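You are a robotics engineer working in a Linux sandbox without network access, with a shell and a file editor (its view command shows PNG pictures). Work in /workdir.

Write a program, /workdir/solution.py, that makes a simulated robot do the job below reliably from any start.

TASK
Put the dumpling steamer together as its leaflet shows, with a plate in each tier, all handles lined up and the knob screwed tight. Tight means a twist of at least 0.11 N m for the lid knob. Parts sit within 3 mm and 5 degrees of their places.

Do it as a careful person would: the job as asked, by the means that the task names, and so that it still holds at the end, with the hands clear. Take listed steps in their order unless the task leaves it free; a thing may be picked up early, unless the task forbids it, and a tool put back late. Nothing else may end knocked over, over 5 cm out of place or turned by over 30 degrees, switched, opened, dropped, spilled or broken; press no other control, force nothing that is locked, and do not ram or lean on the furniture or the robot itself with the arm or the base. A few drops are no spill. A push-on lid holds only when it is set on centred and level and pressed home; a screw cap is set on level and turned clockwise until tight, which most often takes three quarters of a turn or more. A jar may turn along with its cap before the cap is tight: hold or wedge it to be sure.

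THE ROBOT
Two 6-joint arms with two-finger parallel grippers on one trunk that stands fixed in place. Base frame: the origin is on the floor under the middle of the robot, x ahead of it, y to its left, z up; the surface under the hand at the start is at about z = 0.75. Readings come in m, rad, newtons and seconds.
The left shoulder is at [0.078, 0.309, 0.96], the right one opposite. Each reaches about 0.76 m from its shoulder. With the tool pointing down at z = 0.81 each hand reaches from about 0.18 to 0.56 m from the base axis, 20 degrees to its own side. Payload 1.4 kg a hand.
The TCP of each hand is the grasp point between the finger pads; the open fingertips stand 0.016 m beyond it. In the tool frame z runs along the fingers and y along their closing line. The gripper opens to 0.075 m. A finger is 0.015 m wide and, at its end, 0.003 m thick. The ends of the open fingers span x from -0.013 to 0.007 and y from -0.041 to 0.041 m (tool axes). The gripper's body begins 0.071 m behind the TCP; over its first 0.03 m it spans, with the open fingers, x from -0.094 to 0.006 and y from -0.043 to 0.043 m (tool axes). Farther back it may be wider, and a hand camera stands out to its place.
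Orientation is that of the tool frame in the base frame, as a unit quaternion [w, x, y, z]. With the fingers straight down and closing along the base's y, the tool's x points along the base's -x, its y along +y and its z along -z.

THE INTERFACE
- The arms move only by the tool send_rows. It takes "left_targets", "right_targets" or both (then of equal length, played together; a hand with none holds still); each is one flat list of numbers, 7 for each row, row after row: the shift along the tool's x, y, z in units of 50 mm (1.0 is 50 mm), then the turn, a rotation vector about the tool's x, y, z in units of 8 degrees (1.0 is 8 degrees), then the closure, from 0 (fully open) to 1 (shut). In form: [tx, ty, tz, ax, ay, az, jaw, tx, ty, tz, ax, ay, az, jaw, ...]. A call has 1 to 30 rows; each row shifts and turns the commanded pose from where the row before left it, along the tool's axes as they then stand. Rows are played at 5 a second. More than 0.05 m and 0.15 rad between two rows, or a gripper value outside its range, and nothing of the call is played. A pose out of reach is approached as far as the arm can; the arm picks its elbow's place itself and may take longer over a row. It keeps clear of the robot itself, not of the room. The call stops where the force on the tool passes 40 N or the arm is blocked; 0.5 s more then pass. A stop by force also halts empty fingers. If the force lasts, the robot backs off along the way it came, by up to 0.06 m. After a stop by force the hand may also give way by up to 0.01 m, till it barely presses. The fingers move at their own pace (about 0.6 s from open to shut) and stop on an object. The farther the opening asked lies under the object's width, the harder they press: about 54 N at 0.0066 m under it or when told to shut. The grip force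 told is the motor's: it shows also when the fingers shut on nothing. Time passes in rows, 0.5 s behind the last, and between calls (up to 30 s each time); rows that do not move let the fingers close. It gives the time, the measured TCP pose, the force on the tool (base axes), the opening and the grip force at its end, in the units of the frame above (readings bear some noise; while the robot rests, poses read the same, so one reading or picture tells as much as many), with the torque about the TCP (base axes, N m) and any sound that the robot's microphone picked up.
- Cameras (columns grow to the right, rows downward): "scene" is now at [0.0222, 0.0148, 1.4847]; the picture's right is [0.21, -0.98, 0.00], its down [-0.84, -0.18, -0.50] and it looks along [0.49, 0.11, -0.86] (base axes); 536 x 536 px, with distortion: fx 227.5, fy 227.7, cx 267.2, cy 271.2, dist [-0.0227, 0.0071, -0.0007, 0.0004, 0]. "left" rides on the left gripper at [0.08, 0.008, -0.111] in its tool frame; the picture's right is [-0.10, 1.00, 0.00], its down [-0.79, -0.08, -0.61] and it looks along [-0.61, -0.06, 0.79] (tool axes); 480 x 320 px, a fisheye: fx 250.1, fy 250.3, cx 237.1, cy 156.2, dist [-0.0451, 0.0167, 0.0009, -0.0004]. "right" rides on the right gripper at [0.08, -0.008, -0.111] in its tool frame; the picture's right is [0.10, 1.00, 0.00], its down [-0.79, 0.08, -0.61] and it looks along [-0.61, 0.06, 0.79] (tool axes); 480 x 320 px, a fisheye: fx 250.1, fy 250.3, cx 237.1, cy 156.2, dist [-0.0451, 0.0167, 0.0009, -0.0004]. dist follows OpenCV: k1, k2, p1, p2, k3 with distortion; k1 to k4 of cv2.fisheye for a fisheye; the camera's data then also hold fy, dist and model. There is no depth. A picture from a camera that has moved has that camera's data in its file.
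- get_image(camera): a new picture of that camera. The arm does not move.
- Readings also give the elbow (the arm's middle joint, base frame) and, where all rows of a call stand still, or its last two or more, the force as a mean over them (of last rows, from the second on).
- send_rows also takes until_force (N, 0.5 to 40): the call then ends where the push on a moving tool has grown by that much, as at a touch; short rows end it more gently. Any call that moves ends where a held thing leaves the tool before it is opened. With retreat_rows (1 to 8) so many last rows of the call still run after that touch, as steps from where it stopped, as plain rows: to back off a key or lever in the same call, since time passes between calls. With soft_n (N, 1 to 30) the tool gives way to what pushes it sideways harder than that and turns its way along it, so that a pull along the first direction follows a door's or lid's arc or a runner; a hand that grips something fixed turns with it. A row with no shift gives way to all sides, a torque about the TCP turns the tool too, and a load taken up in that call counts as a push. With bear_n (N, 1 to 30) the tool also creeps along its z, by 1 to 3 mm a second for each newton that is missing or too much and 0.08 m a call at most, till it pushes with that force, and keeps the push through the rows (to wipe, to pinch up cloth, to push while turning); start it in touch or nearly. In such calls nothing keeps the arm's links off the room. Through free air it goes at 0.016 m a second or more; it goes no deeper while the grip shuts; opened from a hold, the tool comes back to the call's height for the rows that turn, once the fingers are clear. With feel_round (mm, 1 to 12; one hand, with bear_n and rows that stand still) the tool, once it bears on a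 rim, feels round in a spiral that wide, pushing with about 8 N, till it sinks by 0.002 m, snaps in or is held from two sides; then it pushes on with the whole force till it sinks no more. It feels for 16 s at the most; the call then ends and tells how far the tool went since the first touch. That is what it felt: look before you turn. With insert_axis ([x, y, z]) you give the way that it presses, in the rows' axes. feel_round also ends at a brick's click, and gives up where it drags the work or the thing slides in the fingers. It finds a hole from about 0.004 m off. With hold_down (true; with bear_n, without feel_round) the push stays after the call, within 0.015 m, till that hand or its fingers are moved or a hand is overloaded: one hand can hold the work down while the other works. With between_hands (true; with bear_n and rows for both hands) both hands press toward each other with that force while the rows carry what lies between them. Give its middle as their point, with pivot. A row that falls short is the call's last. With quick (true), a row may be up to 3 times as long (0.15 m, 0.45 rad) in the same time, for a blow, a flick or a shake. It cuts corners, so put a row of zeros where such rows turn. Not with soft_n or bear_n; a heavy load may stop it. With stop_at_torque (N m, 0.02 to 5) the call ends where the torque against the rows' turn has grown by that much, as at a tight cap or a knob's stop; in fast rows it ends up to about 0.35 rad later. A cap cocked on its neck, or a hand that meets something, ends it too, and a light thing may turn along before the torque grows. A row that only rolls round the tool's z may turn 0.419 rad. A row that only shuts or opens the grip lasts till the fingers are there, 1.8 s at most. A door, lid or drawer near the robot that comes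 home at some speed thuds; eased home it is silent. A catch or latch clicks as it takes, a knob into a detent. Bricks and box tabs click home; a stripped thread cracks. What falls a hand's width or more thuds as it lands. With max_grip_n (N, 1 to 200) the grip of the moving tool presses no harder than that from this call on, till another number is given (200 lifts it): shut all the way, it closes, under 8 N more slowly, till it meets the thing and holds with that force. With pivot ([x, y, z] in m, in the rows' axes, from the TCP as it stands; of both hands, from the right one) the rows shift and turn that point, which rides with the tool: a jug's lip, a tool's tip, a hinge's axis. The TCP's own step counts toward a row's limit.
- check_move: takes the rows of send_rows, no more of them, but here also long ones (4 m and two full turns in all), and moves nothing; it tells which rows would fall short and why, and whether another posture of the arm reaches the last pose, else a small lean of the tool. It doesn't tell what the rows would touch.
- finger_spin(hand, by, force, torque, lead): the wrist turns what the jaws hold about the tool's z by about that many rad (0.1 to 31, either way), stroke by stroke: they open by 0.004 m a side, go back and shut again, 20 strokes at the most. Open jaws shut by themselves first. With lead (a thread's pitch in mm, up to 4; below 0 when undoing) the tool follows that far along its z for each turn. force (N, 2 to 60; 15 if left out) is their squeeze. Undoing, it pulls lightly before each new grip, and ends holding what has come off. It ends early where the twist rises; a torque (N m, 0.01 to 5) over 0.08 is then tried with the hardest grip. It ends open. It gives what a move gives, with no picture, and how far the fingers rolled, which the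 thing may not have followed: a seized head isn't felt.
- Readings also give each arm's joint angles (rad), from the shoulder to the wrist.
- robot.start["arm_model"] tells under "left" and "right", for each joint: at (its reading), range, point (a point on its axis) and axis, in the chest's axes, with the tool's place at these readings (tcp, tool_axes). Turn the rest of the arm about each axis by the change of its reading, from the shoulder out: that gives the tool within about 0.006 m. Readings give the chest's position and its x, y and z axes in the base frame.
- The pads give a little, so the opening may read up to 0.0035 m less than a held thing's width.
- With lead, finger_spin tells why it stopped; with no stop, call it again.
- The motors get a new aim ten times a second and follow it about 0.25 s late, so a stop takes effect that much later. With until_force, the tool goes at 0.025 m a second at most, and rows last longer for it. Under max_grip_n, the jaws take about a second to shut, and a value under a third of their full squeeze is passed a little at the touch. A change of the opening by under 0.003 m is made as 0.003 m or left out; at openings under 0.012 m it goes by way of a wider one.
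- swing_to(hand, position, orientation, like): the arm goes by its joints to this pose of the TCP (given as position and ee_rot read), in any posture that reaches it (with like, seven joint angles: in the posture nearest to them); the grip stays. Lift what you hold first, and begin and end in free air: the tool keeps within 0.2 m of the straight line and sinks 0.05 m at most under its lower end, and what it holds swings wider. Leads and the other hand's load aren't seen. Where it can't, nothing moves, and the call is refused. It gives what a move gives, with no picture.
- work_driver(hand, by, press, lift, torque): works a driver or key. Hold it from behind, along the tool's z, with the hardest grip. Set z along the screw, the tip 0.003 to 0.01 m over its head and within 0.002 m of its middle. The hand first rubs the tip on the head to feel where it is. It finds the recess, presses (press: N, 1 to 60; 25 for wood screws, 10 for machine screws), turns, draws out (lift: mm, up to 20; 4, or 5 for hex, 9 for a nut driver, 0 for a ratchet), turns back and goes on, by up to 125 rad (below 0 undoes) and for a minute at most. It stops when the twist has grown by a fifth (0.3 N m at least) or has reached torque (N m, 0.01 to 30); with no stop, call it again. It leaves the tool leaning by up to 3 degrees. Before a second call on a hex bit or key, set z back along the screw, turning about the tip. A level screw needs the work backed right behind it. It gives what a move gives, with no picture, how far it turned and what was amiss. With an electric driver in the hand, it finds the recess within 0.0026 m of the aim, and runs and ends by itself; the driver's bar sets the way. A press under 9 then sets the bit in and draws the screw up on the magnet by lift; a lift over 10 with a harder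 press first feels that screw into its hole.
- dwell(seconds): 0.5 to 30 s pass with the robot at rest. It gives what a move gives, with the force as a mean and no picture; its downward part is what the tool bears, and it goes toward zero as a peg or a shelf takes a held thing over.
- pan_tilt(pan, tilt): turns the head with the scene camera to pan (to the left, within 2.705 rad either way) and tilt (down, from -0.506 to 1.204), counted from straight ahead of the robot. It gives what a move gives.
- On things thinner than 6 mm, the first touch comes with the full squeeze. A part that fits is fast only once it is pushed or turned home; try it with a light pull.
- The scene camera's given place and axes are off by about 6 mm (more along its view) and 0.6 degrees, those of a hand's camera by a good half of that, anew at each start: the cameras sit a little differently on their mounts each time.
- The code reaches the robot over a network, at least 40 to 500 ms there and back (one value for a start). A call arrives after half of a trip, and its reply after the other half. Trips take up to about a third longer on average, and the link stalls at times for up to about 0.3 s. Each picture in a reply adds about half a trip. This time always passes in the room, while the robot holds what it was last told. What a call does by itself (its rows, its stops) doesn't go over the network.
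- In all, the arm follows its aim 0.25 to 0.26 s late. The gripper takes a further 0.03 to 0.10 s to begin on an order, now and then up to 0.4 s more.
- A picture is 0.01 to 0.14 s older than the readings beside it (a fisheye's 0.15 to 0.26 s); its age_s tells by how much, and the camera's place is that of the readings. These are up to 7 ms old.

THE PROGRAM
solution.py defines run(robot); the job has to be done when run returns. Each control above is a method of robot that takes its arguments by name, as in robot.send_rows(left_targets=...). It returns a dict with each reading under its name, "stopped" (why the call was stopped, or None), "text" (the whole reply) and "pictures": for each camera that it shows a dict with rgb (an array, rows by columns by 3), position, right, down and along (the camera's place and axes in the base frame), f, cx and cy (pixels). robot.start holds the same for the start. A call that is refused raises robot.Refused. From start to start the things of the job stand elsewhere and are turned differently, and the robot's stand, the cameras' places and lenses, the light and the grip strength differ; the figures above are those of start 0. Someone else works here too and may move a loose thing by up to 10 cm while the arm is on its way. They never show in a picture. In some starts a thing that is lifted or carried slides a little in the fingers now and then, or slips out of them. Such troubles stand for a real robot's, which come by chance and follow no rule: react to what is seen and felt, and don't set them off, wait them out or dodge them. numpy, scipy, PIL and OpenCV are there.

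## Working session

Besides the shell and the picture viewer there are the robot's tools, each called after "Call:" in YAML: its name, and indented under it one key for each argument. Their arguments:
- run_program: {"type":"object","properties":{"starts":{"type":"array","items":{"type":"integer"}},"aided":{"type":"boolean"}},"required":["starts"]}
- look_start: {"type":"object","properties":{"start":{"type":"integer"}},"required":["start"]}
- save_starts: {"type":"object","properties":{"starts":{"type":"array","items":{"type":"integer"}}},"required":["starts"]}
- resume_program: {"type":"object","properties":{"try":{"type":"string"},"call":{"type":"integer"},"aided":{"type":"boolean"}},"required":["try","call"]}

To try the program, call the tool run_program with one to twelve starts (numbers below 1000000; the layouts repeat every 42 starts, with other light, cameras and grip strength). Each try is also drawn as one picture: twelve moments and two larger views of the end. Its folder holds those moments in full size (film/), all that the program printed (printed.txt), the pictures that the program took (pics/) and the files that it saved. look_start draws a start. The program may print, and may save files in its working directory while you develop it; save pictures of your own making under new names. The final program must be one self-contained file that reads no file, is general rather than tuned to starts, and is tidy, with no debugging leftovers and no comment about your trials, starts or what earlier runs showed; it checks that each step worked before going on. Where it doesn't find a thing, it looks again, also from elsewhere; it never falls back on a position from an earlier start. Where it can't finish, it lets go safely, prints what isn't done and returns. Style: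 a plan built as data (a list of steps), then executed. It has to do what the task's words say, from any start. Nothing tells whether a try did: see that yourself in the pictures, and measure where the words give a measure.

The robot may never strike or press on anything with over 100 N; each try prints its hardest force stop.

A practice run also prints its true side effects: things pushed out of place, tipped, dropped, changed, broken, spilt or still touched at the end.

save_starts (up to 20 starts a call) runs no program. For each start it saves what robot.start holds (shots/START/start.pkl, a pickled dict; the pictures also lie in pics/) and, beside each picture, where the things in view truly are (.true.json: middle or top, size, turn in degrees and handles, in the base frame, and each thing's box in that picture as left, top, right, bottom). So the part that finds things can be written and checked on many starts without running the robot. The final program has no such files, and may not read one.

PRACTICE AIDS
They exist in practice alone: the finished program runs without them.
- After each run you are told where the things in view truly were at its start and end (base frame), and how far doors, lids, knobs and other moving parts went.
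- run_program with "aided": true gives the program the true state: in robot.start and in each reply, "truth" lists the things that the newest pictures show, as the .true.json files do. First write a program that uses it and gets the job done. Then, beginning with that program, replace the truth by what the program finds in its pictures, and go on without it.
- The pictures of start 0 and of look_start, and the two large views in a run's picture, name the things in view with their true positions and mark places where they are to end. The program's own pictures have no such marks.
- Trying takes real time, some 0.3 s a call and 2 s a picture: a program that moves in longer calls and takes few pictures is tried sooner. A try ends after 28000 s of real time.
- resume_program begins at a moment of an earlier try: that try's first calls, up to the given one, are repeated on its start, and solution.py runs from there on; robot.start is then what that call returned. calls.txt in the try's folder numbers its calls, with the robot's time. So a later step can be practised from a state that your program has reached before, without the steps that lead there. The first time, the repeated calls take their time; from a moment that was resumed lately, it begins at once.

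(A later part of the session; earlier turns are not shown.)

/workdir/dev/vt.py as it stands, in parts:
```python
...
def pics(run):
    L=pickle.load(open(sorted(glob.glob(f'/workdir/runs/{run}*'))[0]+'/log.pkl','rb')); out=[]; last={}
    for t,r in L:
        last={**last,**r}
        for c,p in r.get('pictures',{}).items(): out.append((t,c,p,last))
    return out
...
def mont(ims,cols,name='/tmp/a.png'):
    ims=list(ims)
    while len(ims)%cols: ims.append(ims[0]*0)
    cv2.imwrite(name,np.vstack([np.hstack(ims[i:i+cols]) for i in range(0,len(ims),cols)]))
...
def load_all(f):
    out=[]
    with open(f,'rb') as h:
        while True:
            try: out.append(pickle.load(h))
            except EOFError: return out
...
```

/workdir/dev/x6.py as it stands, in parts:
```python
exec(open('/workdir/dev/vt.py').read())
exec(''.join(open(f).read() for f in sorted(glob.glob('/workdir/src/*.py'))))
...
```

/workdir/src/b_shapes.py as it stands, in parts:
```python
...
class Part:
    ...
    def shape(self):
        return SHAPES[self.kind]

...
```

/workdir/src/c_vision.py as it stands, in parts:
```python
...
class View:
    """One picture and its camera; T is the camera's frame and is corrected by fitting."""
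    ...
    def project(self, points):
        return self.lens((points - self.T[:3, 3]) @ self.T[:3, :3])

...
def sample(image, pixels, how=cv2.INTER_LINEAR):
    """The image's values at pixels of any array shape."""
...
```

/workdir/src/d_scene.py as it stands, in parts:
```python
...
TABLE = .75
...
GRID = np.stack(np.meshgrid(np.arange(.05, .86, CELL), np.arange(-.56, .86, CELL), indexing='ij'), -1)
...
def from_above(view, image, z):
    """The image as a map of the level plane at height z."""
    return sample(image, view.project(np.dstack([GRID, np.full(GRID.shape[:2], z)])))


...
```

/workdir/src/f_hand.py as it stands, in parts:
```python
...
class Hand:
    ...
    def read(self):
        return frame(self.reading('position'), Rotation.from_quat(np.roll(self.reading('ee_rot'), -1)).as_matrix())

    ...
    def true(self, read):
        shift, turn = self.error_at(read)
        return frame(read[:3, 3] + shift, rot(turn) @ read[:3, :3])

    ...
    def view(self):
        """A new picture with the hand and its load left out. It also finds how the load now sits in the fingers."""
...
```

```bash
cd /workdir; sed -n 75,330p src/c_vision.py; cat src/d_scene.py
```

```text
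    def strength(self, across, along, bright, black):
        contrast = (across - .7 * np.abs(along) - self.noise) / (bright + 1)
        return np.clip(np.where(black, (contrast - .02) / .07, contrast / .03), 0, 1)


def sample(image, pixels, how=cv2.INTER_LINEAR):
    """The image's values at pixels of any array shape."""
    flat = np.asarray(pixels, np.float32).reshape(-1, 2)
    n = len(flat)
    grid = np.zeros((n // 1024 + 1, 1024, 2), np.float32)
    grid.reshape(-1, 2)[:n] = flat
    values = cv2.remap(image, grid, None, how).reshape(-1, *image.shape[2:])[:n]
    return values.reshape(pixels.shape[:-1] + image.shape[2:])


class Outline:
    """The silhouette of a convex body, seen from a point."""

    def __init__(self, points, eye):
        self.eye, self.middle = eye, points.mean(0)
        w = unit(self.middle - eye)
        u = unit(np.cross(w, [.6, .64, .48]))
        self.axes = np.array([u, np.cross(w, u), w])
        flat = self.flatten(points)
        order = cv2.convexHull((flat * 1e3).astype(np.float32), returnPoints=False)[:, 0]
        self.loop, self.flat = points[np.r_[order, order[0]]], flat[np.r_[order, order[0]]]

    def flatten(self, points):
        X = (points - self.eye) @ self.axes.T
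        return X[:, :2] / np.maximum(X[:, 2:], 1e-3)

    def covers(self, points, margin):
        sides = unit(np.diff(self.flat, axis=0))
        normals = np.stack([sides[:, 1], -sides[:, 0]], -1)
        return (self.flatten(points) @ normals.T - (self.flat[:-1] * normals).sum(1)).max(1) < margin

    def hides(self, points, margin):
        return self.covers(points, margin) & ((points - self.middle) @ self.axes[2] > 0)

    def samples(self, n):
        """Evenly spaced points and the steps between them, such that the outside lies on the left."""
        way = np.r_[0, np.cumsum(np.linalg.norm(np.diff(self.flat, axis=0), axis=1))]
        at = (np.arange(n)[:, None] + [0, -.2, .2]) % n * way[-1] / n
        X = np.stack([np.interp(at, way, self.loop[:, i]) for i in range(3)], -1)
        return X[:, 0], (X[:, 2] - X[:, 1]) * 2.5


class Sight:
    """One part as seen from one point, in the part's own frame."""

    def __init__(self, part, eye):
        self.part, self.into = part, inverse(part.T)
        self.eye = apply(self.into, eye)
        self.blacks = [Outline(b, self.eye) for b in part.shape.blacks]
        self.steels = [Outline(b, self.eye) for b in part.shape.steels]

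    def hides(self, points, margin, but=None):
        eye, rays = self.eye, points - self.eye
        end = 1 - 3 * MM / np.linalg.norm(rays, axis=1)
        hidden = np.zeros(len(points), bool)
        a, b = (rays[:, :2] ** 2).sum(1) + 1e-12, rays[:, :2] @ eye[:2]
        for r, low, high in np.array(self.part.shape.walls) * MM:
            square = b * b - a * (eye[:2] @ eye[:2] - r * r)
            for sign in (-1, 1):
                t = (sign * np.sqrt(np.abs(square)) - b) / a
                z = eye[2] + t * rays[:, 2]
                hidden |= (square > 0) & (t > 0) & (t < end) & (z > low) & (z < high)
        for inner, outer, z in np.array(self.part.shape.discs) * MM:
            t = (z - eye[2]) / (rays[:, 2] + 1e-12)
            r = np.linalg.norm(eye[:2] + t[:, None] * rays[:, :2], axis=1)
            hidden |= (t > 0) & (t < end) & (r > inner) & (r < outer)
        for body in self.blacks:
            if body is not but:
                hidden |= body.hides(points, margin) if but is None else body.covers(points, margin)
        for body in self.steels:
            hidden |= body.hides(points, 0) if but is None else body.covers(points, margin)
        return hidden

    def edges(self, margin):
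        """Rows of point (3), step to the next point (3), weight, black or not and group; in the room's frame."""
        shape, out = self.part.shape, []

        def add(points, steps, weight, body=None):
            rows = np.c_[points, steps, np.tile([weight, body is not None, len(out)], (len(points), 1))]
            out.append(rows[~self.hides(points, margin, body)])

        for r, z, bead, weight in shape.rings:
            points = ring(r, z) * MM
            steps, rays = np.cross(UP, points) * 2 * np.pi / len(points), points - self.eye
            aside = unit(np.cross(steps, rays)) * np.maximum(bead * MM, .6 * margin * np.linalg.norm(rays, axis=1))[:, None]
            for side in ((1, -1) if bead else (0,)):
                add(points + side * aside, steps, weight)
        for body in self.blacks:
            add(*body.samples(32), 1.5, body)
        for chain in shape.lines:
            for start, step in zip(chain, np.diff(chain, axis=0)):
                n = int(np.linalg.norm(step) / (3 * MM)) + 1
                add(start + (np.arange(n)[:, None] + .5) * step / n, np.tile(step / n, (n, 1)), 1.5, chain)
        for r, low, high in np.array(shape.walls[:1]) * MM:
            away = np.linalg.norm(self.eye[:2])
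            if away > 1.1 * r and high - low > 20 * MM:
                heights = np.arange(low + 3 * MM, high - 2 * MM, 5 * MM)
                for sign in (-1, 1):
                    side = heading(np.arctan2(self.eye[1], self.eye[0]) + sign * np.arccos(shape.radius / away))
                    add(side * shape.radius + heights[:, None] * UP, np.tile(UP * 5 * MM, (len(heights), 1)), .7)
        rows = np.vstack(out)
        rows[:, :3], rows[:, 3:6] = apply(self.part.T, rows[:, :3]), rows[:, 3:6] @ self.part.T[:3, :3].T
        return rows


class Edges:
    """The edges of one part that a view should show."""

    def __init__(self, view, sight, others, masked=True):
        margin = 1.5 / view.f[0]
        rows = sight.edges(margin)
        for other in others:
            if other is not sight and len(rows):
                rows = rows[~other.hides(apply(other.into, rows[:, :3]), margin)]
        pixels = view.project(rows[:, :3])
        if masked:
            keep = view.shows(pixels)
            rows, pixels = rows[keep], pixels[keep]
        steps = (view.project(rows[:, :3] + rows[:, 3:6] * .1) - pixels) * 10
        self.view, self.points, self.pixels, self.along = view, rows[:, :3], pixels, unit(steps)
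        self.normal = np.stack([self.along[:, 1], -self.along[:, 0]], -1)
        self.length = np.linalg.norm(steps, axis=1)
        self.weight = rows[:, 6] * np.minimum(self.length / 4, 1)
        self.black, self.group = rows[:, 7] > 0, rows[:, 8]

    def match(self, spread):
        """For each point: how far the picture's edge lies along its normal, and how sure that is (0 to 1)."""
        view = self.view
        offsets = np.arange(-2.5 * spread - .5, 2.5 * spread + .6, .5)
        line = self.pixels[:, None] + self.normal[:, None] * offsets[:, None]
        reach = self.along[:, None] * np.minimum(self.length * .35, 2.5)[:, None, None]
        slope = sum(sample(view.slope, line + s * reach) for s in (-1, 0, 1)) / 3
        across = (slope * self.normal[:, None]).sum(-1)
        across = np.where(self.black[:, None], across, np.abs(across))
        strength = view.strength(across, (slope * self.along[:, None]).sum(-1), sample(view.bright, line), self.black[:, None])
        before, here, after = across[:, :-2], across[:, 1:-1], across[:, 2:]
        peak = (here > before) & (here >= after) & view.shows(line[:, 1:-1])
        where = offsets[1:-1] + peak * .25 * (before - after) / np.minimum(before - 2 * here + after, -1e-6)
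        belief = peak * strength[:, 1:-1] * np.exp(-.5 * (where / spread) ** 2)
        pull = belief ** 2
        return (pull * where).sum(1) / (pull.sum(1) + 1e-9), belief.max(1, initial=0)

    def sensitivity(self):
        """Pixels along the normal for each metre that a point moves."""
        moved = self.view.project(self.points[:, None] + np.eye(3) * 1e-5)
        return ((moved - self.pixels[:, None]) * self.normal[:, None]).sum(-1) * 1e5


def hidden(points, eye, parts):
    """Which points these parts hide from an eye."""
    sights = [Sight(part, eye) for part in parts]
    return np.any([sight.hides(apply(sight.into, points), 0) for sight in sights] + [np.zeros(len(points))], 0)


def edges_of(view, parts, around=(), masked=True):
    sights = [Sight(part, view.T[:3, 3]) for part in [*parts, *around]]
    return [Edges(view, sight, sights, masked) for sight in sights[:len(parts)]]


def refine(views, groups, spreads, around=(), priors=None):
    """Corrects cameras and parts together, so that the models' edges meet those in the pictures.

    groups: (parts, sigma) for each set of parts that moves as one; sigma tells how far it may lie from
    where it is believed: three shifts and three turns in the room's axes. priors: the believed frames,
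    if they are not the present ones. Returns the covariance of all corrections."""
    parts = [part for members, _ in groups for part in members]
    owner = [len(views) + g for g, (members, _) in enumerate(groups) for _ in members]
    bodies = [[view] for view in views] + [members for members, _ in groups]
    pivots = [view.pivot for view in views] + [np.zeros(3)] * len(groups)
    priors = priors or [members[0].T for members in bodies]
    firmness = 1 / np.concatenate([view.sigma for view in views] + [sigma for _, sigma in groups]) ** 2
    for spread in spreads:
        centres = [apply(members[0].T, pivot) for members, pivot in zip(bodies, pivots)]
        strayed = np.concatenate([np.r_[centre - apply(prior, pivot), rotvec(members[0].T[:3, :3] @ prior[:3, :3].T)]
                                  for members, centre, prior, pivot in zip(bodies, centres, priors, pivots)])
        H, g = np.diag(firmness), -firmness * strayed
        for v, view in enumerate(views):
            for edges, b in zip(edges_of(view, parts, around), owner):
                offset, belief = edges.match(spread)
                G = edges.sensitivity()
                J = np.zeros((len(G), len(g)))
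                for body, sign in ((v, -1), (b, 1)):
                    J[:, 6 * body:6 * body + 6] = sign * np.c_[G, np.cross(edges.points - centres[body], G)]
                weight = edges.weight * belief / (spread * spread + 1)
                H += J.T @ (J * weight[:, None])
                g += J.T @ (offset * weight)
        for members, centre, step in zip(bodies, centres, np.linalg.solve(H, g).reshape(-1, 6)):
            for member in members:
                member.T = shifted(turned(member.T, step[3:], centre), step[:3])
    return np.linalg.inv(H)


def support(view, parts, around=(), spread=.8):
    """For each part: the weight of its edges that the picture confirms and that it should show; steel, black."""
    out = []
    for edges in edges_of(view, parts, around):
        found = edges.match(spread)[1] * edges.weight
        out.append([[found[which].sum(), edges.weight[which].sum()] for which in (~edges.black, edges.black)])
    return np.array(out)


def search(view, parts, around, reach, count):
    """The best few frames of the camera for these parts, among all that are turned by up to `reach`."""
    found = edges_of(view, parts, around, masked=False)
    points, normal, black, weight = (np.concatenate([getattr(e, name) for e in found])
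                                     for name in ('points', 'normal', 'black', 'weight'))
    layer = np.round(np.arctan2(normal[:, 1], normal[:, 0]) * 8 / np.pi).astype(int) % 16 + 16 * black
    eye, gaze = view.T[:3, 3], unit(points.mean(0) - view.T[:3, 3])
    side = unit(np.cross(gaze, view.T[:3, 1]))
    steps = np.arange(-reach, reach + 1e-9, 3 / view.f[0])
    turns = rot((steps[:, None, None] * side + steps[:, None] * np.cross(gaze, side)).reshape(-1, 3)) @ view.T[:3, :3]
    nearer = np.array([-8, 0, 8]) * MM
    scores = []
    for shift in nearer:
        pixels = view.lens((points - eye - gaze * shift) @ turns).round().astype(int)
        columns, rows = np.clip(pixels, 0, np.array(view.grey.shape[::-1]) - 1).transpose(2, 0, 1)
        scores.append(view.edge_maps[layer, rows, columns] @ weight)
    best, depth = np.max(scores, 0), np.argmax(scores, 0)
    grid = np.float32(best.reshape(len(steps), -1))
    peaks = np.flatnonzero(grid >= cv2.dilate(grid, np.ones((3, 3))))
    return [frame(eye + gaze * nearer[depth[i]], turns[i]) for i in peaks[np.argsort(-best[peaks])][:count]]


def quality(found):
    """From the sums of `support`: the share of a part's edges that were seen; black edges must not be missing."""
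    (steel, steel_due), (black, black_due) = found
    return (steel + black - .5 * (black_due - black)) / (steel_due + black_due + 8)


def locate(view, parts, sigma, around=(), reach=9 * DEG, leans=()):
    """Finds parts that stand as one in a view and corrects them and the camera. Returns the fit's quality.

    It starts from what is believed, from the best turns of the camera within reach, and from these leans of the parts."""
    bodies = [view, *parts]
    before = [body.T for body in bodies]

    def fit(frames, spreads=(4, 3, 2, 1.5, 1.2, 1)):
        for body, T in zip(bodies, frames):
            body.T = T
        refine([view], [(parts, sigma)], spreads, around, before[:2])
        return quality(support(view, parts, around).sum(0)), [body.T for body in bodies]

    starts = [view.T] + (search(view, parts, around, reach, 4) if reach else [])
    fits = sorted((fit([start] + before[1:]) for start in starts), key=lambda found: -found[0])
    for (_, (camera, *frames)), lean in itertools.product(fits[:2], leans):
        middle = Part(parts[0].kind, frames[0]).middle
        fits.append(fit([camera] + [turned(T, lean, middle) for T in frames]))
    return fit(max(fits, key=lambda found: found[0])[1], (1.5, 1, 1))[0]


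# ---------------------------------------------------------------- finding the parts in a whole picture

TABLE = .75
BOARD = 8 * MM
CELL = 2.5 * MM
GRID = np.stack(np.meshgrid(np.arange(.05, .86, CELL), np.arange(-.56, .86, CELL), indexing='ij'), -1)
FIXED = np.full(6, 1e-6)


def spread_of(shift, lift, tilt, yaw):
    """How far a part may lie from where it is believed: mm sideways, mm up or down, degrees, degrees."""
    return np.array([shift * MM, shift * MM, lift * MM, tilt * DEG, tilt * DEG, yaw * DEG]) + 1e-6


def from_above(view, image, z):
    """The image as a map of the level plane at height z."""
    return sample(image, view.project(np.dstack([GRID, np.full(GRID.shape[:2], z)])))


def darkness(view):
    """How much darker small spots are than their surroundings, from 0 to 1."""
    size = 2 * int(.034 * view.f[0] / (view.T[2, 3] - TABLE)) + 1
    ground = cv2.morphologyEx(view.grey, cv2.MORPH_CLOSE, cv2.getStructuringElement(cv2.MORPH_ELLIPSE, (size, size)))
    return np.clip(((ground - view.grey) / (ground + 5) - .2) / .3, 0, 1) * view.open


def colourless(view):
    """A map of where the view shows nothing coloured: the kit, its boards and the table are all grey."""
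    colour = np.log(from_above(view, cv2.GaussianBlur(np.float32(view.rgb), (0, 0), 2), TABLE) + 10)
    colour -= colour.mean(2, keepdims=True)
    shown = from_above(view, view.open, TABLE) > 0
    return np.linalg.norm(colour - np.median(colour[shown], 0), axis=2) < .16


def proposals(view, kind, z, count):
    """Frames at which a part of this kind may stand with its underside at height z, the likeliest first."""
    shape = SHAPES[kind]

    def at(image, offset):
        return np.roll(image, -np.round(offset[:2] / CELL).astype(int), (0, 1))

    dark = from_above(view, darkness(view), z + (shape.handle_z or .7 * shape.height))
    yaw = np.zeros(dark.shape)
    if kind == 'knob':
        shade = np.log(from_above(view, view.grey, z + .7 * shape.height) + 5)
        inside = np.max([at(shade, d) for d in np.vstack([ring(.009, 0, 8), ring(.004, 0, 4)])], 0)
        score = np.percentile([at(shade, d) for d in ring(.026, 0, 16)], 25, 0) - inside
        score = score * (cv2.blur(dark, (5, 5)) > .3)
    else:
        radius, height = np.array(shape.rings[0][:2]) * MM
        slope = np.dstack(np.gradient(np.log(from_above(view, view.grey, z + height) + 20)))
        slope *= from_above(view, view.open, z + height)[..., None]
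        score = 0
        for d in ring(1, 0, 36):
            edge = np.clip((np.abs(slope @ d[:2]) - .7 * np.abs(slope @ [-d[1], d[0]])) / .04, 0, 1)
            edge = cv2.GaussianBlur(edge, (0, 0), 1.3) - .6 * cv2.blur(edge, (15, 15))
            score = score + at(edge, d * radius) / 24
        dark = cv2.GaussianBlur(dark, (0, 0), 1.7)
        if shape.handle_z:
            yaws = np.arange(0, 2 * np.pi, 4 * DEG)
            pairs = np.array([.65 * at(dark, heading(a) * .086) + .35 * at(dark, heading(a) * -.086) for a in yaws])
            dark, yaw = pairs.max(0) - .7 * pairs.mean(0), yaws[pairs.argmax(0)]
        score = score + .7 * dark
    score = np.float32(score * colourless(view))
    peaks = np.argwhere((score >= cv2.dilate(score, np.ones((15, 15)))) & (score > .1)
                        & (GRID[..., 0] > .13) & (GRID[..., 0] < .78))
    peaks = peaks[np.argsort(-score[tuple(peaks.T)])][:count]
    return [level([*GRID[i, j], z], yaw[i, j]) for i, j in peaks]


def settle(view, parts, sigma, around=()):
    """Fits parts that stand as one to a view whose camera stays as it is. Returns the fit's quality."""
    loose, view.sigma = view.sigma, FIXED
    refine([view], [(parts, sigma)], (3, 2, 1.5, 1, 1), around)
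    view.sigma = loose
    return quality(support(view, parts, around).sum(0))


def candidates(view, kind, around=(), z=TABLE + BOARD / 2):
    """(quality, part) for the places where this kind of part may lie, level or leaning; the best first."""
    found = []
    for T in proposals(view, kind, z, 9):
        fits = []
        for lean in [np.zeros(3), *ring(6 * DEG, 0, 4)][:1 if kind == 'pot' else 5]:
            part = Part(kind, turned(T, lean, Part(kind, T).middle))
            fits.append((settle(view, [part], spread_of(8, 3, 2.5, 8), around) - .03 * lean.any(), part))
            if fits[0][0] < .2:
                break
        found.append(max(fits, key=lambda fit: fit[0]))
    return sorted(found, key=lambda fit: -fit[0])


def fresh(view, kind, known):
    """The candidates on the table that lie beside the known parts."""
    return [fit for fit in candidates(view, kind, known) if all(apart(fit[1].T, part.T) > .11 for part in known if part.kind != 'knob')]


def best_turn(view, part, around):
    """The part's frame, turned about its axis till its handles meet those in the picture."""
    def score(angle):
        found, due = support(view, [Part(part.kind, part.T @ level((0, 0, 0), angle))], around, 1.5)[0, 1]
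        return found / (due + 10) - abs(angle) / 4

    return part.T @ level((0, 0, 0), max(np.arange(-30, 31, 1.5) * DEG, key=score))


def best_set(options, wanted, gap=.11):
    """One candidate for each wanted kind, none overlapping another, with the highest quality in all."""
    least = .38
    choices = []
    for kind in sorted(set(wanted)):
        good = [fit for fit in options[kind] if fit[0] > least][:wanted.count(kind) + 3]
        choices.append([c for n in range(wanted.count(kind) + 1) for c in itertools.combinations(good, n)])
    sets = [()]
    for choice in choices:
        sets = [have + more for have in sets for more in choice
                if all(a is b or apart(a[1].T, b[1].T) > gap for a in have + more for b in more)]
    return [part for _, part in max(sets, key=lambda fits: sum(q - least for q, _ in fits))]


def knob_places(view, around):
    """Black spots of the knob's size that belong to none of the parts around, the likeliest first."""
    taken = [apply(part.T, body.mean(0)) for part in around for body in part.shape.blacks]
    taken = view.project(np.array(taken).reshape(-1, 3))
    knobs = [Part('knob', T) for T in proposals(view, 'knob', TABLE + BOARD / 2, 30) if .185 < T[0, 3] < .72 and -.46 < T[1, 3] < .72]
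    least = .02 * view.f[0] / (view.T[2, 3] - TABLE)
    return [knob for knob in knobs if np.all(np.linalg.norm(taken - view.project(knob.middle), axis=1) > least)
            and not hidden(knob.middle[None], view.T[:3, 3], around).any()]


def knob_poses(view, knob, around):
    """(quality, frame) of the knob's best fit for each way that it may rest; the view's camera stays as it is."""
    camera, fits = view.T, []
    for lean, yaw in [(0, 0), (ON_HEAD, 0)] + list(itertools.product((ON_SIDE, ON_RIM), np.arange(0, 360, 30) * DEG)):
        guess = Part('knob', resting('knob', [*knob.middle[:2], TABLE + BOARD / 2], yaw, [0, lean, 0]))
        fits.append((locate(view, [guess], spread_of(10, 3, .5, 12), around, 10 * DEG), guess.T))
        view.T = camera
    return fits
```

```bash
cd /workdir; cat > /tmp/a.py <<'EOF'
exec(open('/workdir/dev/vt.py').read())
ims=[]
for s in (0,16,24,21,34,6):
    st=pickle.load(open(f'/workdir/shots/{s}/start.pkl','rb')); v=View(st['pictures']['scene'])
    im=cv2.resize((255*(v.rgb[...,::-1]/255.)**.7).astype(np.uint8),None,fx=1,fy=1)
    for y,c in ((-.45,(0,0,255)),(-.5,(0,255,0)),(-.55,(255,0,0))):
        for z in (0,.75):
            P=np.array([(x,y,z) for x in np.linspace(-.1,.9,21)])
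            for q in v.project(P): cv2.circle(im,tuple(q.round().astype(int)),1,c,-1)
    cv2.putText(im,str(s),(5,20),0,.7,(0,255,255),2); ims.append(im)
mont(ims,3)
EOF
python /tmp/a.py
```

```text
(no output)
```

View /tmp/a.png

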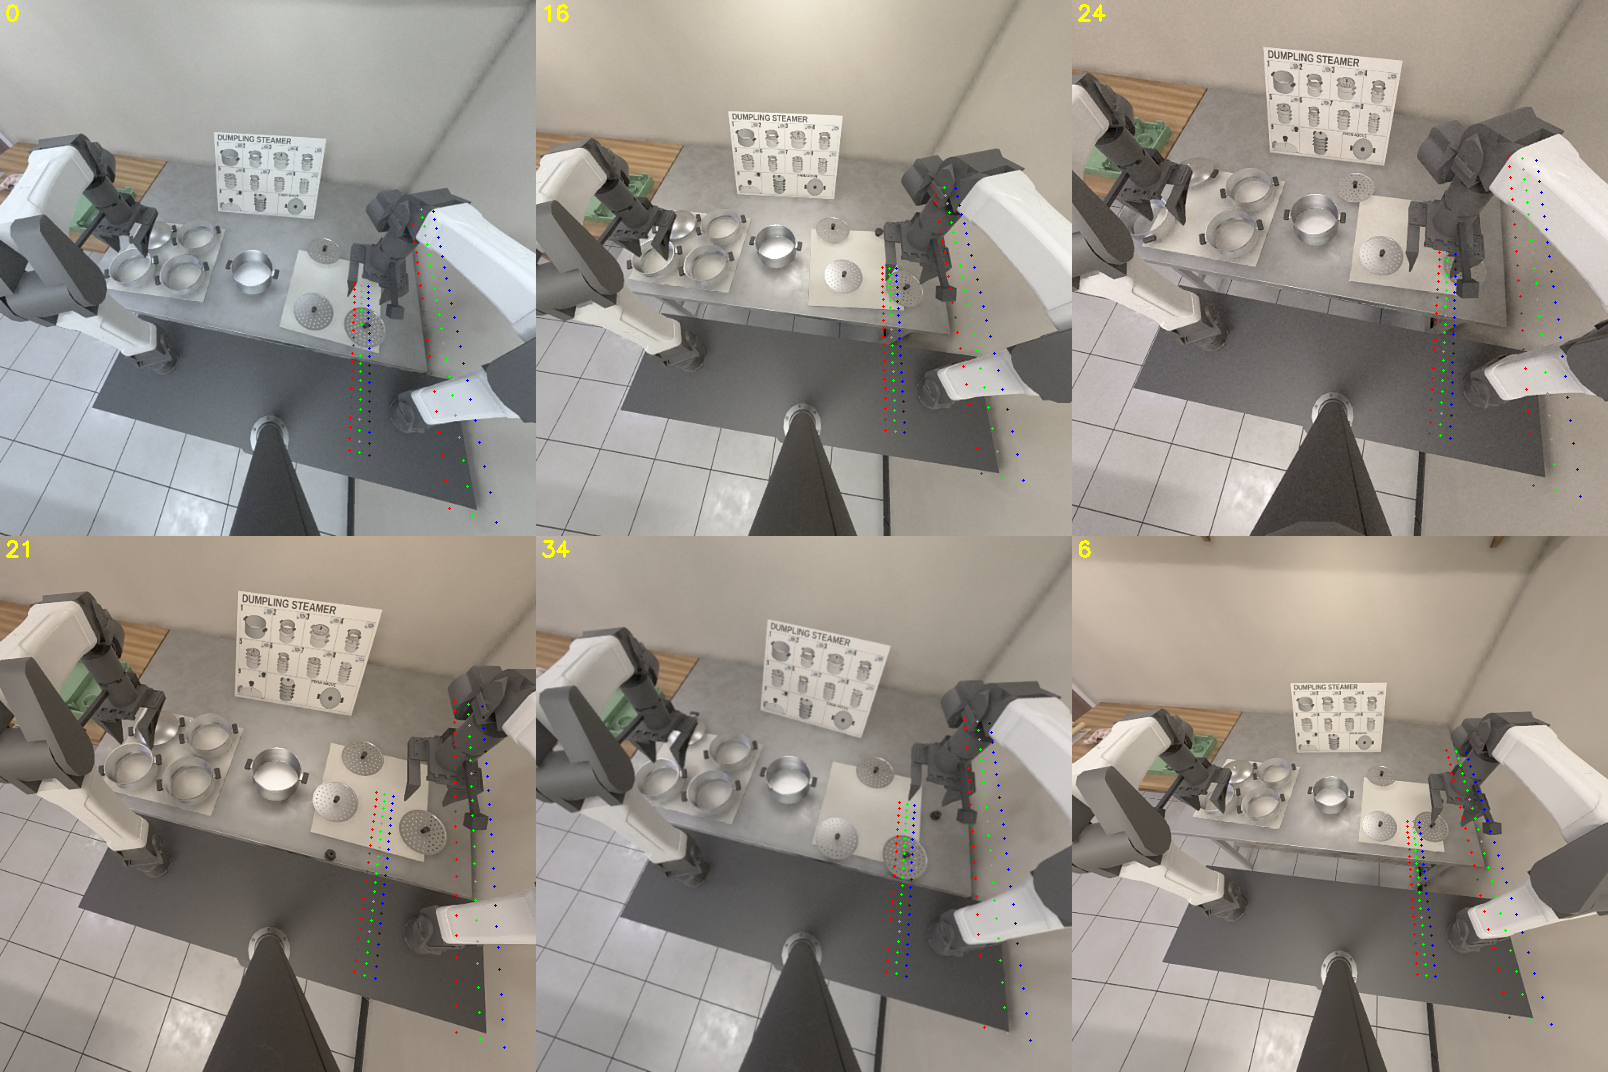

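```bash
cd /workdir; cat > /tmp/a.py <<'EOF'
exec(open('/workdir/dev/vt.py').read())
ims=[]
G=np.stack(np.meshgrid(np.arange(.9,-.4,-.005),np.arange(-.36,-.6,-.0025),indexing='ij'),-1)
for s in range(40):
    st=pickle.load(open(f'/workdir/shots/{s}/start.pkl','rb')); v=View(st['pictures']['scene'])
    z=np.where(G[...,0]>.12,.75,0.)
    im=sample(np.ascontiguousarray((255*(v.rgb[...,::-1]/255.)**.7).astype(np.uint8)),v.project(np.dstack([G,z])))
    im=np.ascontiguousarray(im)
    for y in (-.4,-.45,-.5,-.55): im[::10,int(round((-.36-y)/.0025))]=(0,0,255)
    cv2.putText(im,str(s),(5,20),0,.6,(0,255,255),2); ims.append(im)
mont(ims,14)
for s in range(40):
    t=json.load(open(glob.glob(f'/workdir/shots/{s}/pics/*scene*.true.json')[0])); t=t if isinstance(t,list) else t['things']
    print(s,min((round(x['centre'][1],3),x['name'][-5:]) for x in t),[x['centre'][:2] for x in t if 'pot' in x['name']],end=' | ')
EOF
python /tmp/a.py
```

```text
0 (-0.266, ' knob') [[0.407, 0.154]] | 1 (-0.366, 'plate') [[0.475, 0.068]] | 2 (-0.33, 'plate') [[0.424, 0.058]] | 3 (-0.299, 'plate') [[0.475, 0.168]] | 4 (-0.32, 'plate') [[0.425, 0.118]] | 5 (-0.363, 'plate') [[0.476, 0.114]] | 6 (-0.351, ' knob') [[0.519, 0.098]] | 7 (-0.287, 'plate') [[0.456, 0.108]] | 8 (-0.338, 'plate') [[0.4, 0.115]] | 9 (-0.271, 'plate') [[0.475, 0.168]] | 10 (-0.294, 'plate') [[0.425, 0.118]] | 11 (-0.212, 'plate') [[0.461, 0.166]] | 12 (-0.303, 'plate') [[0.364, 0.104]] | 13 (-0.317, 'plate') [[0.366, 0.102]] | 14 (-0.324, 'plate') [[0.414, 0.103]] | 15 (-0.293, 'plate') [[0.527, 0.165]] | 16 (-0.298, 'plate') [[0.475, 0.168]] | 17 (-0.33, 'plate') [[0.475, 0.118]] | 18 (-0.278, 'plate') [[0.419, 0.153]] | 19 (-0.274, 'plate') [[0.475, 0.168]] | 20 (-0.333, 'plate') [[0.362, 0.111]] | 21 (-0.349, 'plate')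 [[0.403, 0.097]] | 22 (-0.378, 'plate') [[0.525, 0.068]] | 23 (-0.246, 'plate') [[0.475, 0.168]] | 24 (-0.317, 'plate') [[0.462, 0.157]] | 25 (-0.373, 'plate') [[0.41, 0.099]] | 26 (-0.319, 'plate') [[0.475, 0.168]] | 27 (-0.359, ' knob') [[0.362, 0.091]] | 28 (-0.319, 'plate') [[0.425, 0.118]] | 29 (-0.345, 'plate') [[0.52, 0.114]] | 30 (-0.312, 'plate') [[0.411, 0.143]] | 31 (-0.214, 'plate') [[0.475, 0.168]] | 32 (-0.293, 'plate') [[0.425, 0.118]] | 33 (-0.35, 'plate') [[0.352, 0.1]] | 34 (-0.329, ' knob') [[0.421, 0.163]] | 35 (-0.321, 'plate') [[0.425, 0.118]] | 36 (-0.231, 'plate') [[0.525, 0.168]] | 37 (-0.258, 'plate') [[0.399, 0.108]] | 38 (-0.269, 'plate') [[0.475, 0.165]] | 39 (-0.296, 'plate') [[0.373, 0.16]] | 
```

View /tmp/a.png

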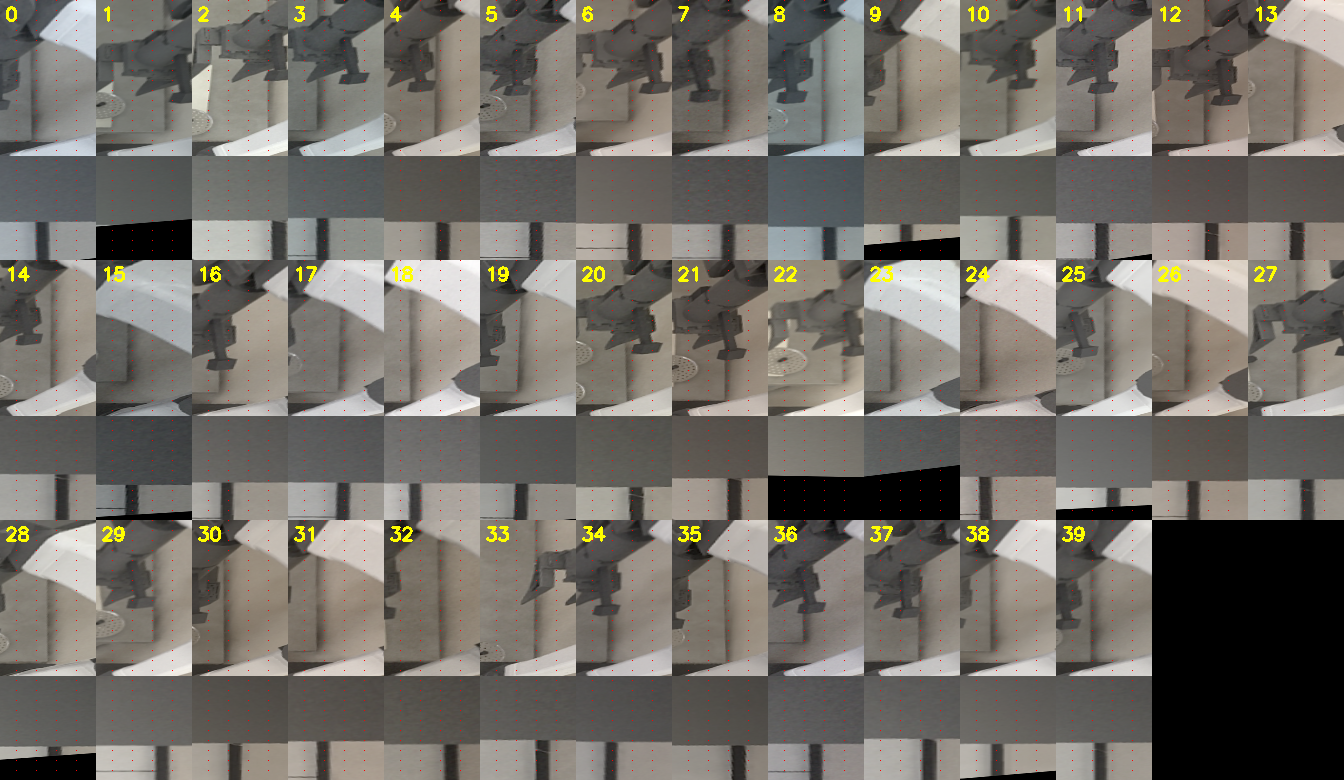

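```bash
cd /workdir; cat > /tmp/a.py <<'EOF'
exec(open('/workdir/dev/vt.py').read())
import os
ims=[]
def wall_of(view):
    shade = np.log(from_above(view, view.grey, TABLE) + 10)
    rise = -np.gradient(cv2.GaussianBlur(shade, (0, 0), 1), axis=1)
    rise[from_above(view, view.open, TABLE) == 0] = np.nan
    rows=(GRID[:,0,0]>.3)&(GRID[:,0,0]<.8)
    cols=GRID[0,:,1]<-.37
    prof=np.nanmedian(rise[rows][:,cols],0)
    return GRID[0,cols,1],prof,np.isfinite(rise[rows][:,cols]).mean(0)
for run in sorted(os.listdir('/workdir/runs')):
    f=f'/workdir/runs/{run}/surveys.pkl'
    if not os.path.exists(f) or int(run[:3])<12: continue
    S=load_all(f)
    if len(S)<3 or not os.path.exists(f'/workdir/runs/{run}/pics.pkl'): continue
    P={n:p for n,c,p in load_all(f'/workdir/runs/{run}/pics.pkl') if c=='scene'}
    out=[]
    for s in S[:4]:
        if s['pic'] not in P: continue
        v=View(P[s['pic']]); v.T=s['T']
        y,prof,n=wall_of(v); k=np.nanargmax(prof); far=np.abs(y-y[k])>.012
        out.append(f'{y[k]*1e3:.0f} ({prof[k]:.3f}/{np.nanmax(prof[far]):.3f} {n[k]:.1f})')
    print(run,*out)
    if run[:3] in('028','031'):
        G=np.stack(np.meshgrid(np.arange(.9,.1,-.0025),np.arange(-.26,-.62,-.0025),indexing='ij'),-1)
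        im=np.ascontiguousarray(sample(np.ascontiguousarray((255*(v.rgb[...,::-1]/255.)**.7).astype(np.uint8)),v.project(np.dstack([G,np.full(G.shape[:2],.75)]))))
        im[::10,int(round((-.26-y[k])/.0025))]=(0,0,255); ims.append(im)
mont(ims,8)
EOF
python /tmp/a.py 2>&1 | grep -v Warn
```

```text
016_start0 -448 (0.058/0.029 1.0) -455 (0.056/0.024 1.0) -455 (0.054/0.025 1.0) -455 (0.055/0.025 1.0)
016_start1 -540 (0.043/0.021 1.0) -548 (0.048/0.014 1.0) -548 (0.047/0.013 1.0) -548 (0.048/0.013 1.0)
016_start13 -495 (0.038/0.021 1.0) -500 (0.036/0.022 1.0) -500 (0.037/0.024 1.0) -500 (0.037/0.023 1.0)
016_start15 -448 (0.046/0.030 1.0) -445 (0.045/0.027 1.0) -448 (0.043/0.029 1.0) -445 (0.045/0.033 1.0)
016_start20 -495 (0.034/0.030 1.0) -500 (0.040/0.025 1.0) -503 (0.038/0.024 1.0) -500 (0.037/0.026 1.0)
017_start0 -448 (0.060/0.029 1.0) -453 (0.059/0.028 1.0) -453 (0.058/0.030 1.0) -453 (0.059/0.028 1.0)
017_start13 -495 (0.038/0.020 1.0) -505 (0.036/0.023 1.0) -505 (0.042/0.019 1.0) -508 (0.041/0.020 1.0)
017_start20 -498 (0.039/0.025 1.0) -498 (0.038/0.021 1.0) -498 (0.037/0.023 1.0) -498 (0.040/0.023 1.0)
025_start20 -498 (0.038/0.025 1.0) -498 (0.037/0.021 1.0) -498 (0.038/0.024 1.0) -495 (0.039/0.026 1.0)
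025_start21 -505 (0.051/0.027 1.0) -495 (0.051/0.025 1.0) -495 (0.050/0.025 1.0) -495 (0.052/0.025 1.0)
025_start23 -433 (0.051/0.028 1.0) -453 (0.043/0.035 1.0) -445 (0.037/0.032 1.0) -445 (0.041/0.030 1.0)
025_start34 -450 (0.068/0.023 1.0) -450 (0.070/0.029 1.0) -450 (0.070/0.030 1.0) -450 (0.070/0.032 1.0)
026_start20 -505 (0.033/0.028 1.0) -500 (0.035/0.022 1.0) -498 (0.037/0.025 1.0) -500 (0.033/0.022 1.0)
026_start21 -505 (0.049/0.028 1.0) -498 (0.048/0.022 1.0) -498 (0.047/0.023 1.0) -498 (0.047/0.022 1.0)
026_start23 -433 (0.052/0.028 1.0) -443 (0.040/0.036 1.0) -443 (0.054/0.023 1.0) -443 (0.056/0.025 1.0)
026_start34 -448 (0.069/0.030 1.0) -450 (0.070/0.028 1.0) -450 (0.073/0.028 1.0) -450 (0.071/0.030 1.0)
028_start20 -498 (0.039/0.025 1.0) -498 (0.039/0.022 1.0) -493 (0.061/0.024 1.0) -495 (0.063/0.025 1.0)
028_start21 -505 (0.049/0.028 1.0) -495 (0.048/0.026 1.0) -498 (0.049/0.021 1.0) -498 (0.052/0.021 1.0)
028_start23 -435 (0.050/0.029 1.0) -453 (0.044/0.034 1.0) -443 (0.038/0.037 1.0) -455 (0.039/0.035 1.0)
028_start34 -448 (0.070/0.030 1.0) -450 (0.068/0.027 1.0) -450 (0.068/0.028 1.0) -450 (0.068/0.025 1.0)
031_start16 -438 (0.047/0.027 1.0) -445 (0.050/0.025 1.0) -445 (0.045/0.026 1.0) -445 (0.050/0.025 1.0)
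031_start24 -418 (0.045/0.027 1.0) -443 (0.051/0.024 1.0) -443 (0.053/0.026 1.0) -443 (0.053/0.027 1.0)
031_start6 -505 (0.034/0.026 1.0) -508 (0.037/0.022 1.0) -505 (0.034/0.027 1.0) -505 (0.034/0.027 1.0)
031_start9 -455 (0.062/0.024 1.0) -455 (0.065/0.027 1.0) -455 (0.061/0.028 1.0) -455 (0.064/0.029 1.0)
```

View /tmp/a.png

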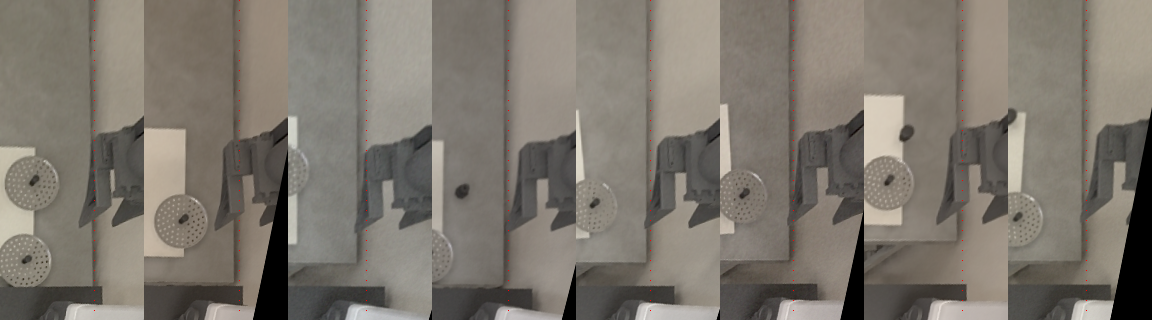

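```bash
cd /workdir; cat > /tmp/a.py <<'EOF'
exec(open('/workdir/dev/vt.py').read())
ims=[]
for run in ('016_start1','028_start21','031_start16','031_start6'):
    S=load_all(f'/workdir/runs/{run}/surveys.pkl'); P={n:p for n,c,p in load_all(f'/workdir/runs/{run}/pics.pkl') if c=='scene'}
    s=S[2]; v=View(P[s['pic']]); v.T=s['T']
    G=np.stack(np.meshgrid(np.arange(1.1,.05,-.0025),np.arange(1.3,-.62,-.0025),indexing='ij'),-1)
    im=np.ascontiguousarray(sample(np.ascontiguousarray((255*(v.rgb[...,::-1]/255.)**.7).astype(np.uint8)),v.project(np.dstack([G,np.full(G.shape[:2],.75)]))))
    im[::40,::40]=(0,0,255); im[1::40,::40]=(0,0,255); im[::40,1::40]=(0,0,255)
    for y in np.arange(1.2,-.6,-.2): cv2.putText(im,f'{y:.1f}',(int((1.3-y)/.0025)-10,410),0,.4,(0,255,255),1)
    for x in np.arange(1.,.1,-.2): cv2.putText(im,f'{x:.1f}',(2,int((1.1-x)/.0025)+4),0,.4,(0,255,255),1)
    ims.append(im)
mont(ims,2)
EOF
python /tmp/a.py 2>&1 | grep -v Warn; python - <<'EOF'
import json,glob
for s in (0,1,6,16,22,33,36):
    t=json.load(open(glob.glob(f'/workdir/shots/{s}/pics/*scene*.true.json')[0])); t=t if isinstance(t,list) else t['things']
    print(s,[(x['name'],x['centre'],x.get('size')) for x in t if not any(k in x['name'] for k in('steamer ','plate','knob','tier'))], max(x['centre'][0] for x in t if 'board' not in x['name']))
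EOF
```

```text
0 [] 0.575
1 [] 0.595
6 [] 0.676
16 [] 0.606
22 [] 0.617
33 [] 0.514
36 [] 0.655
```

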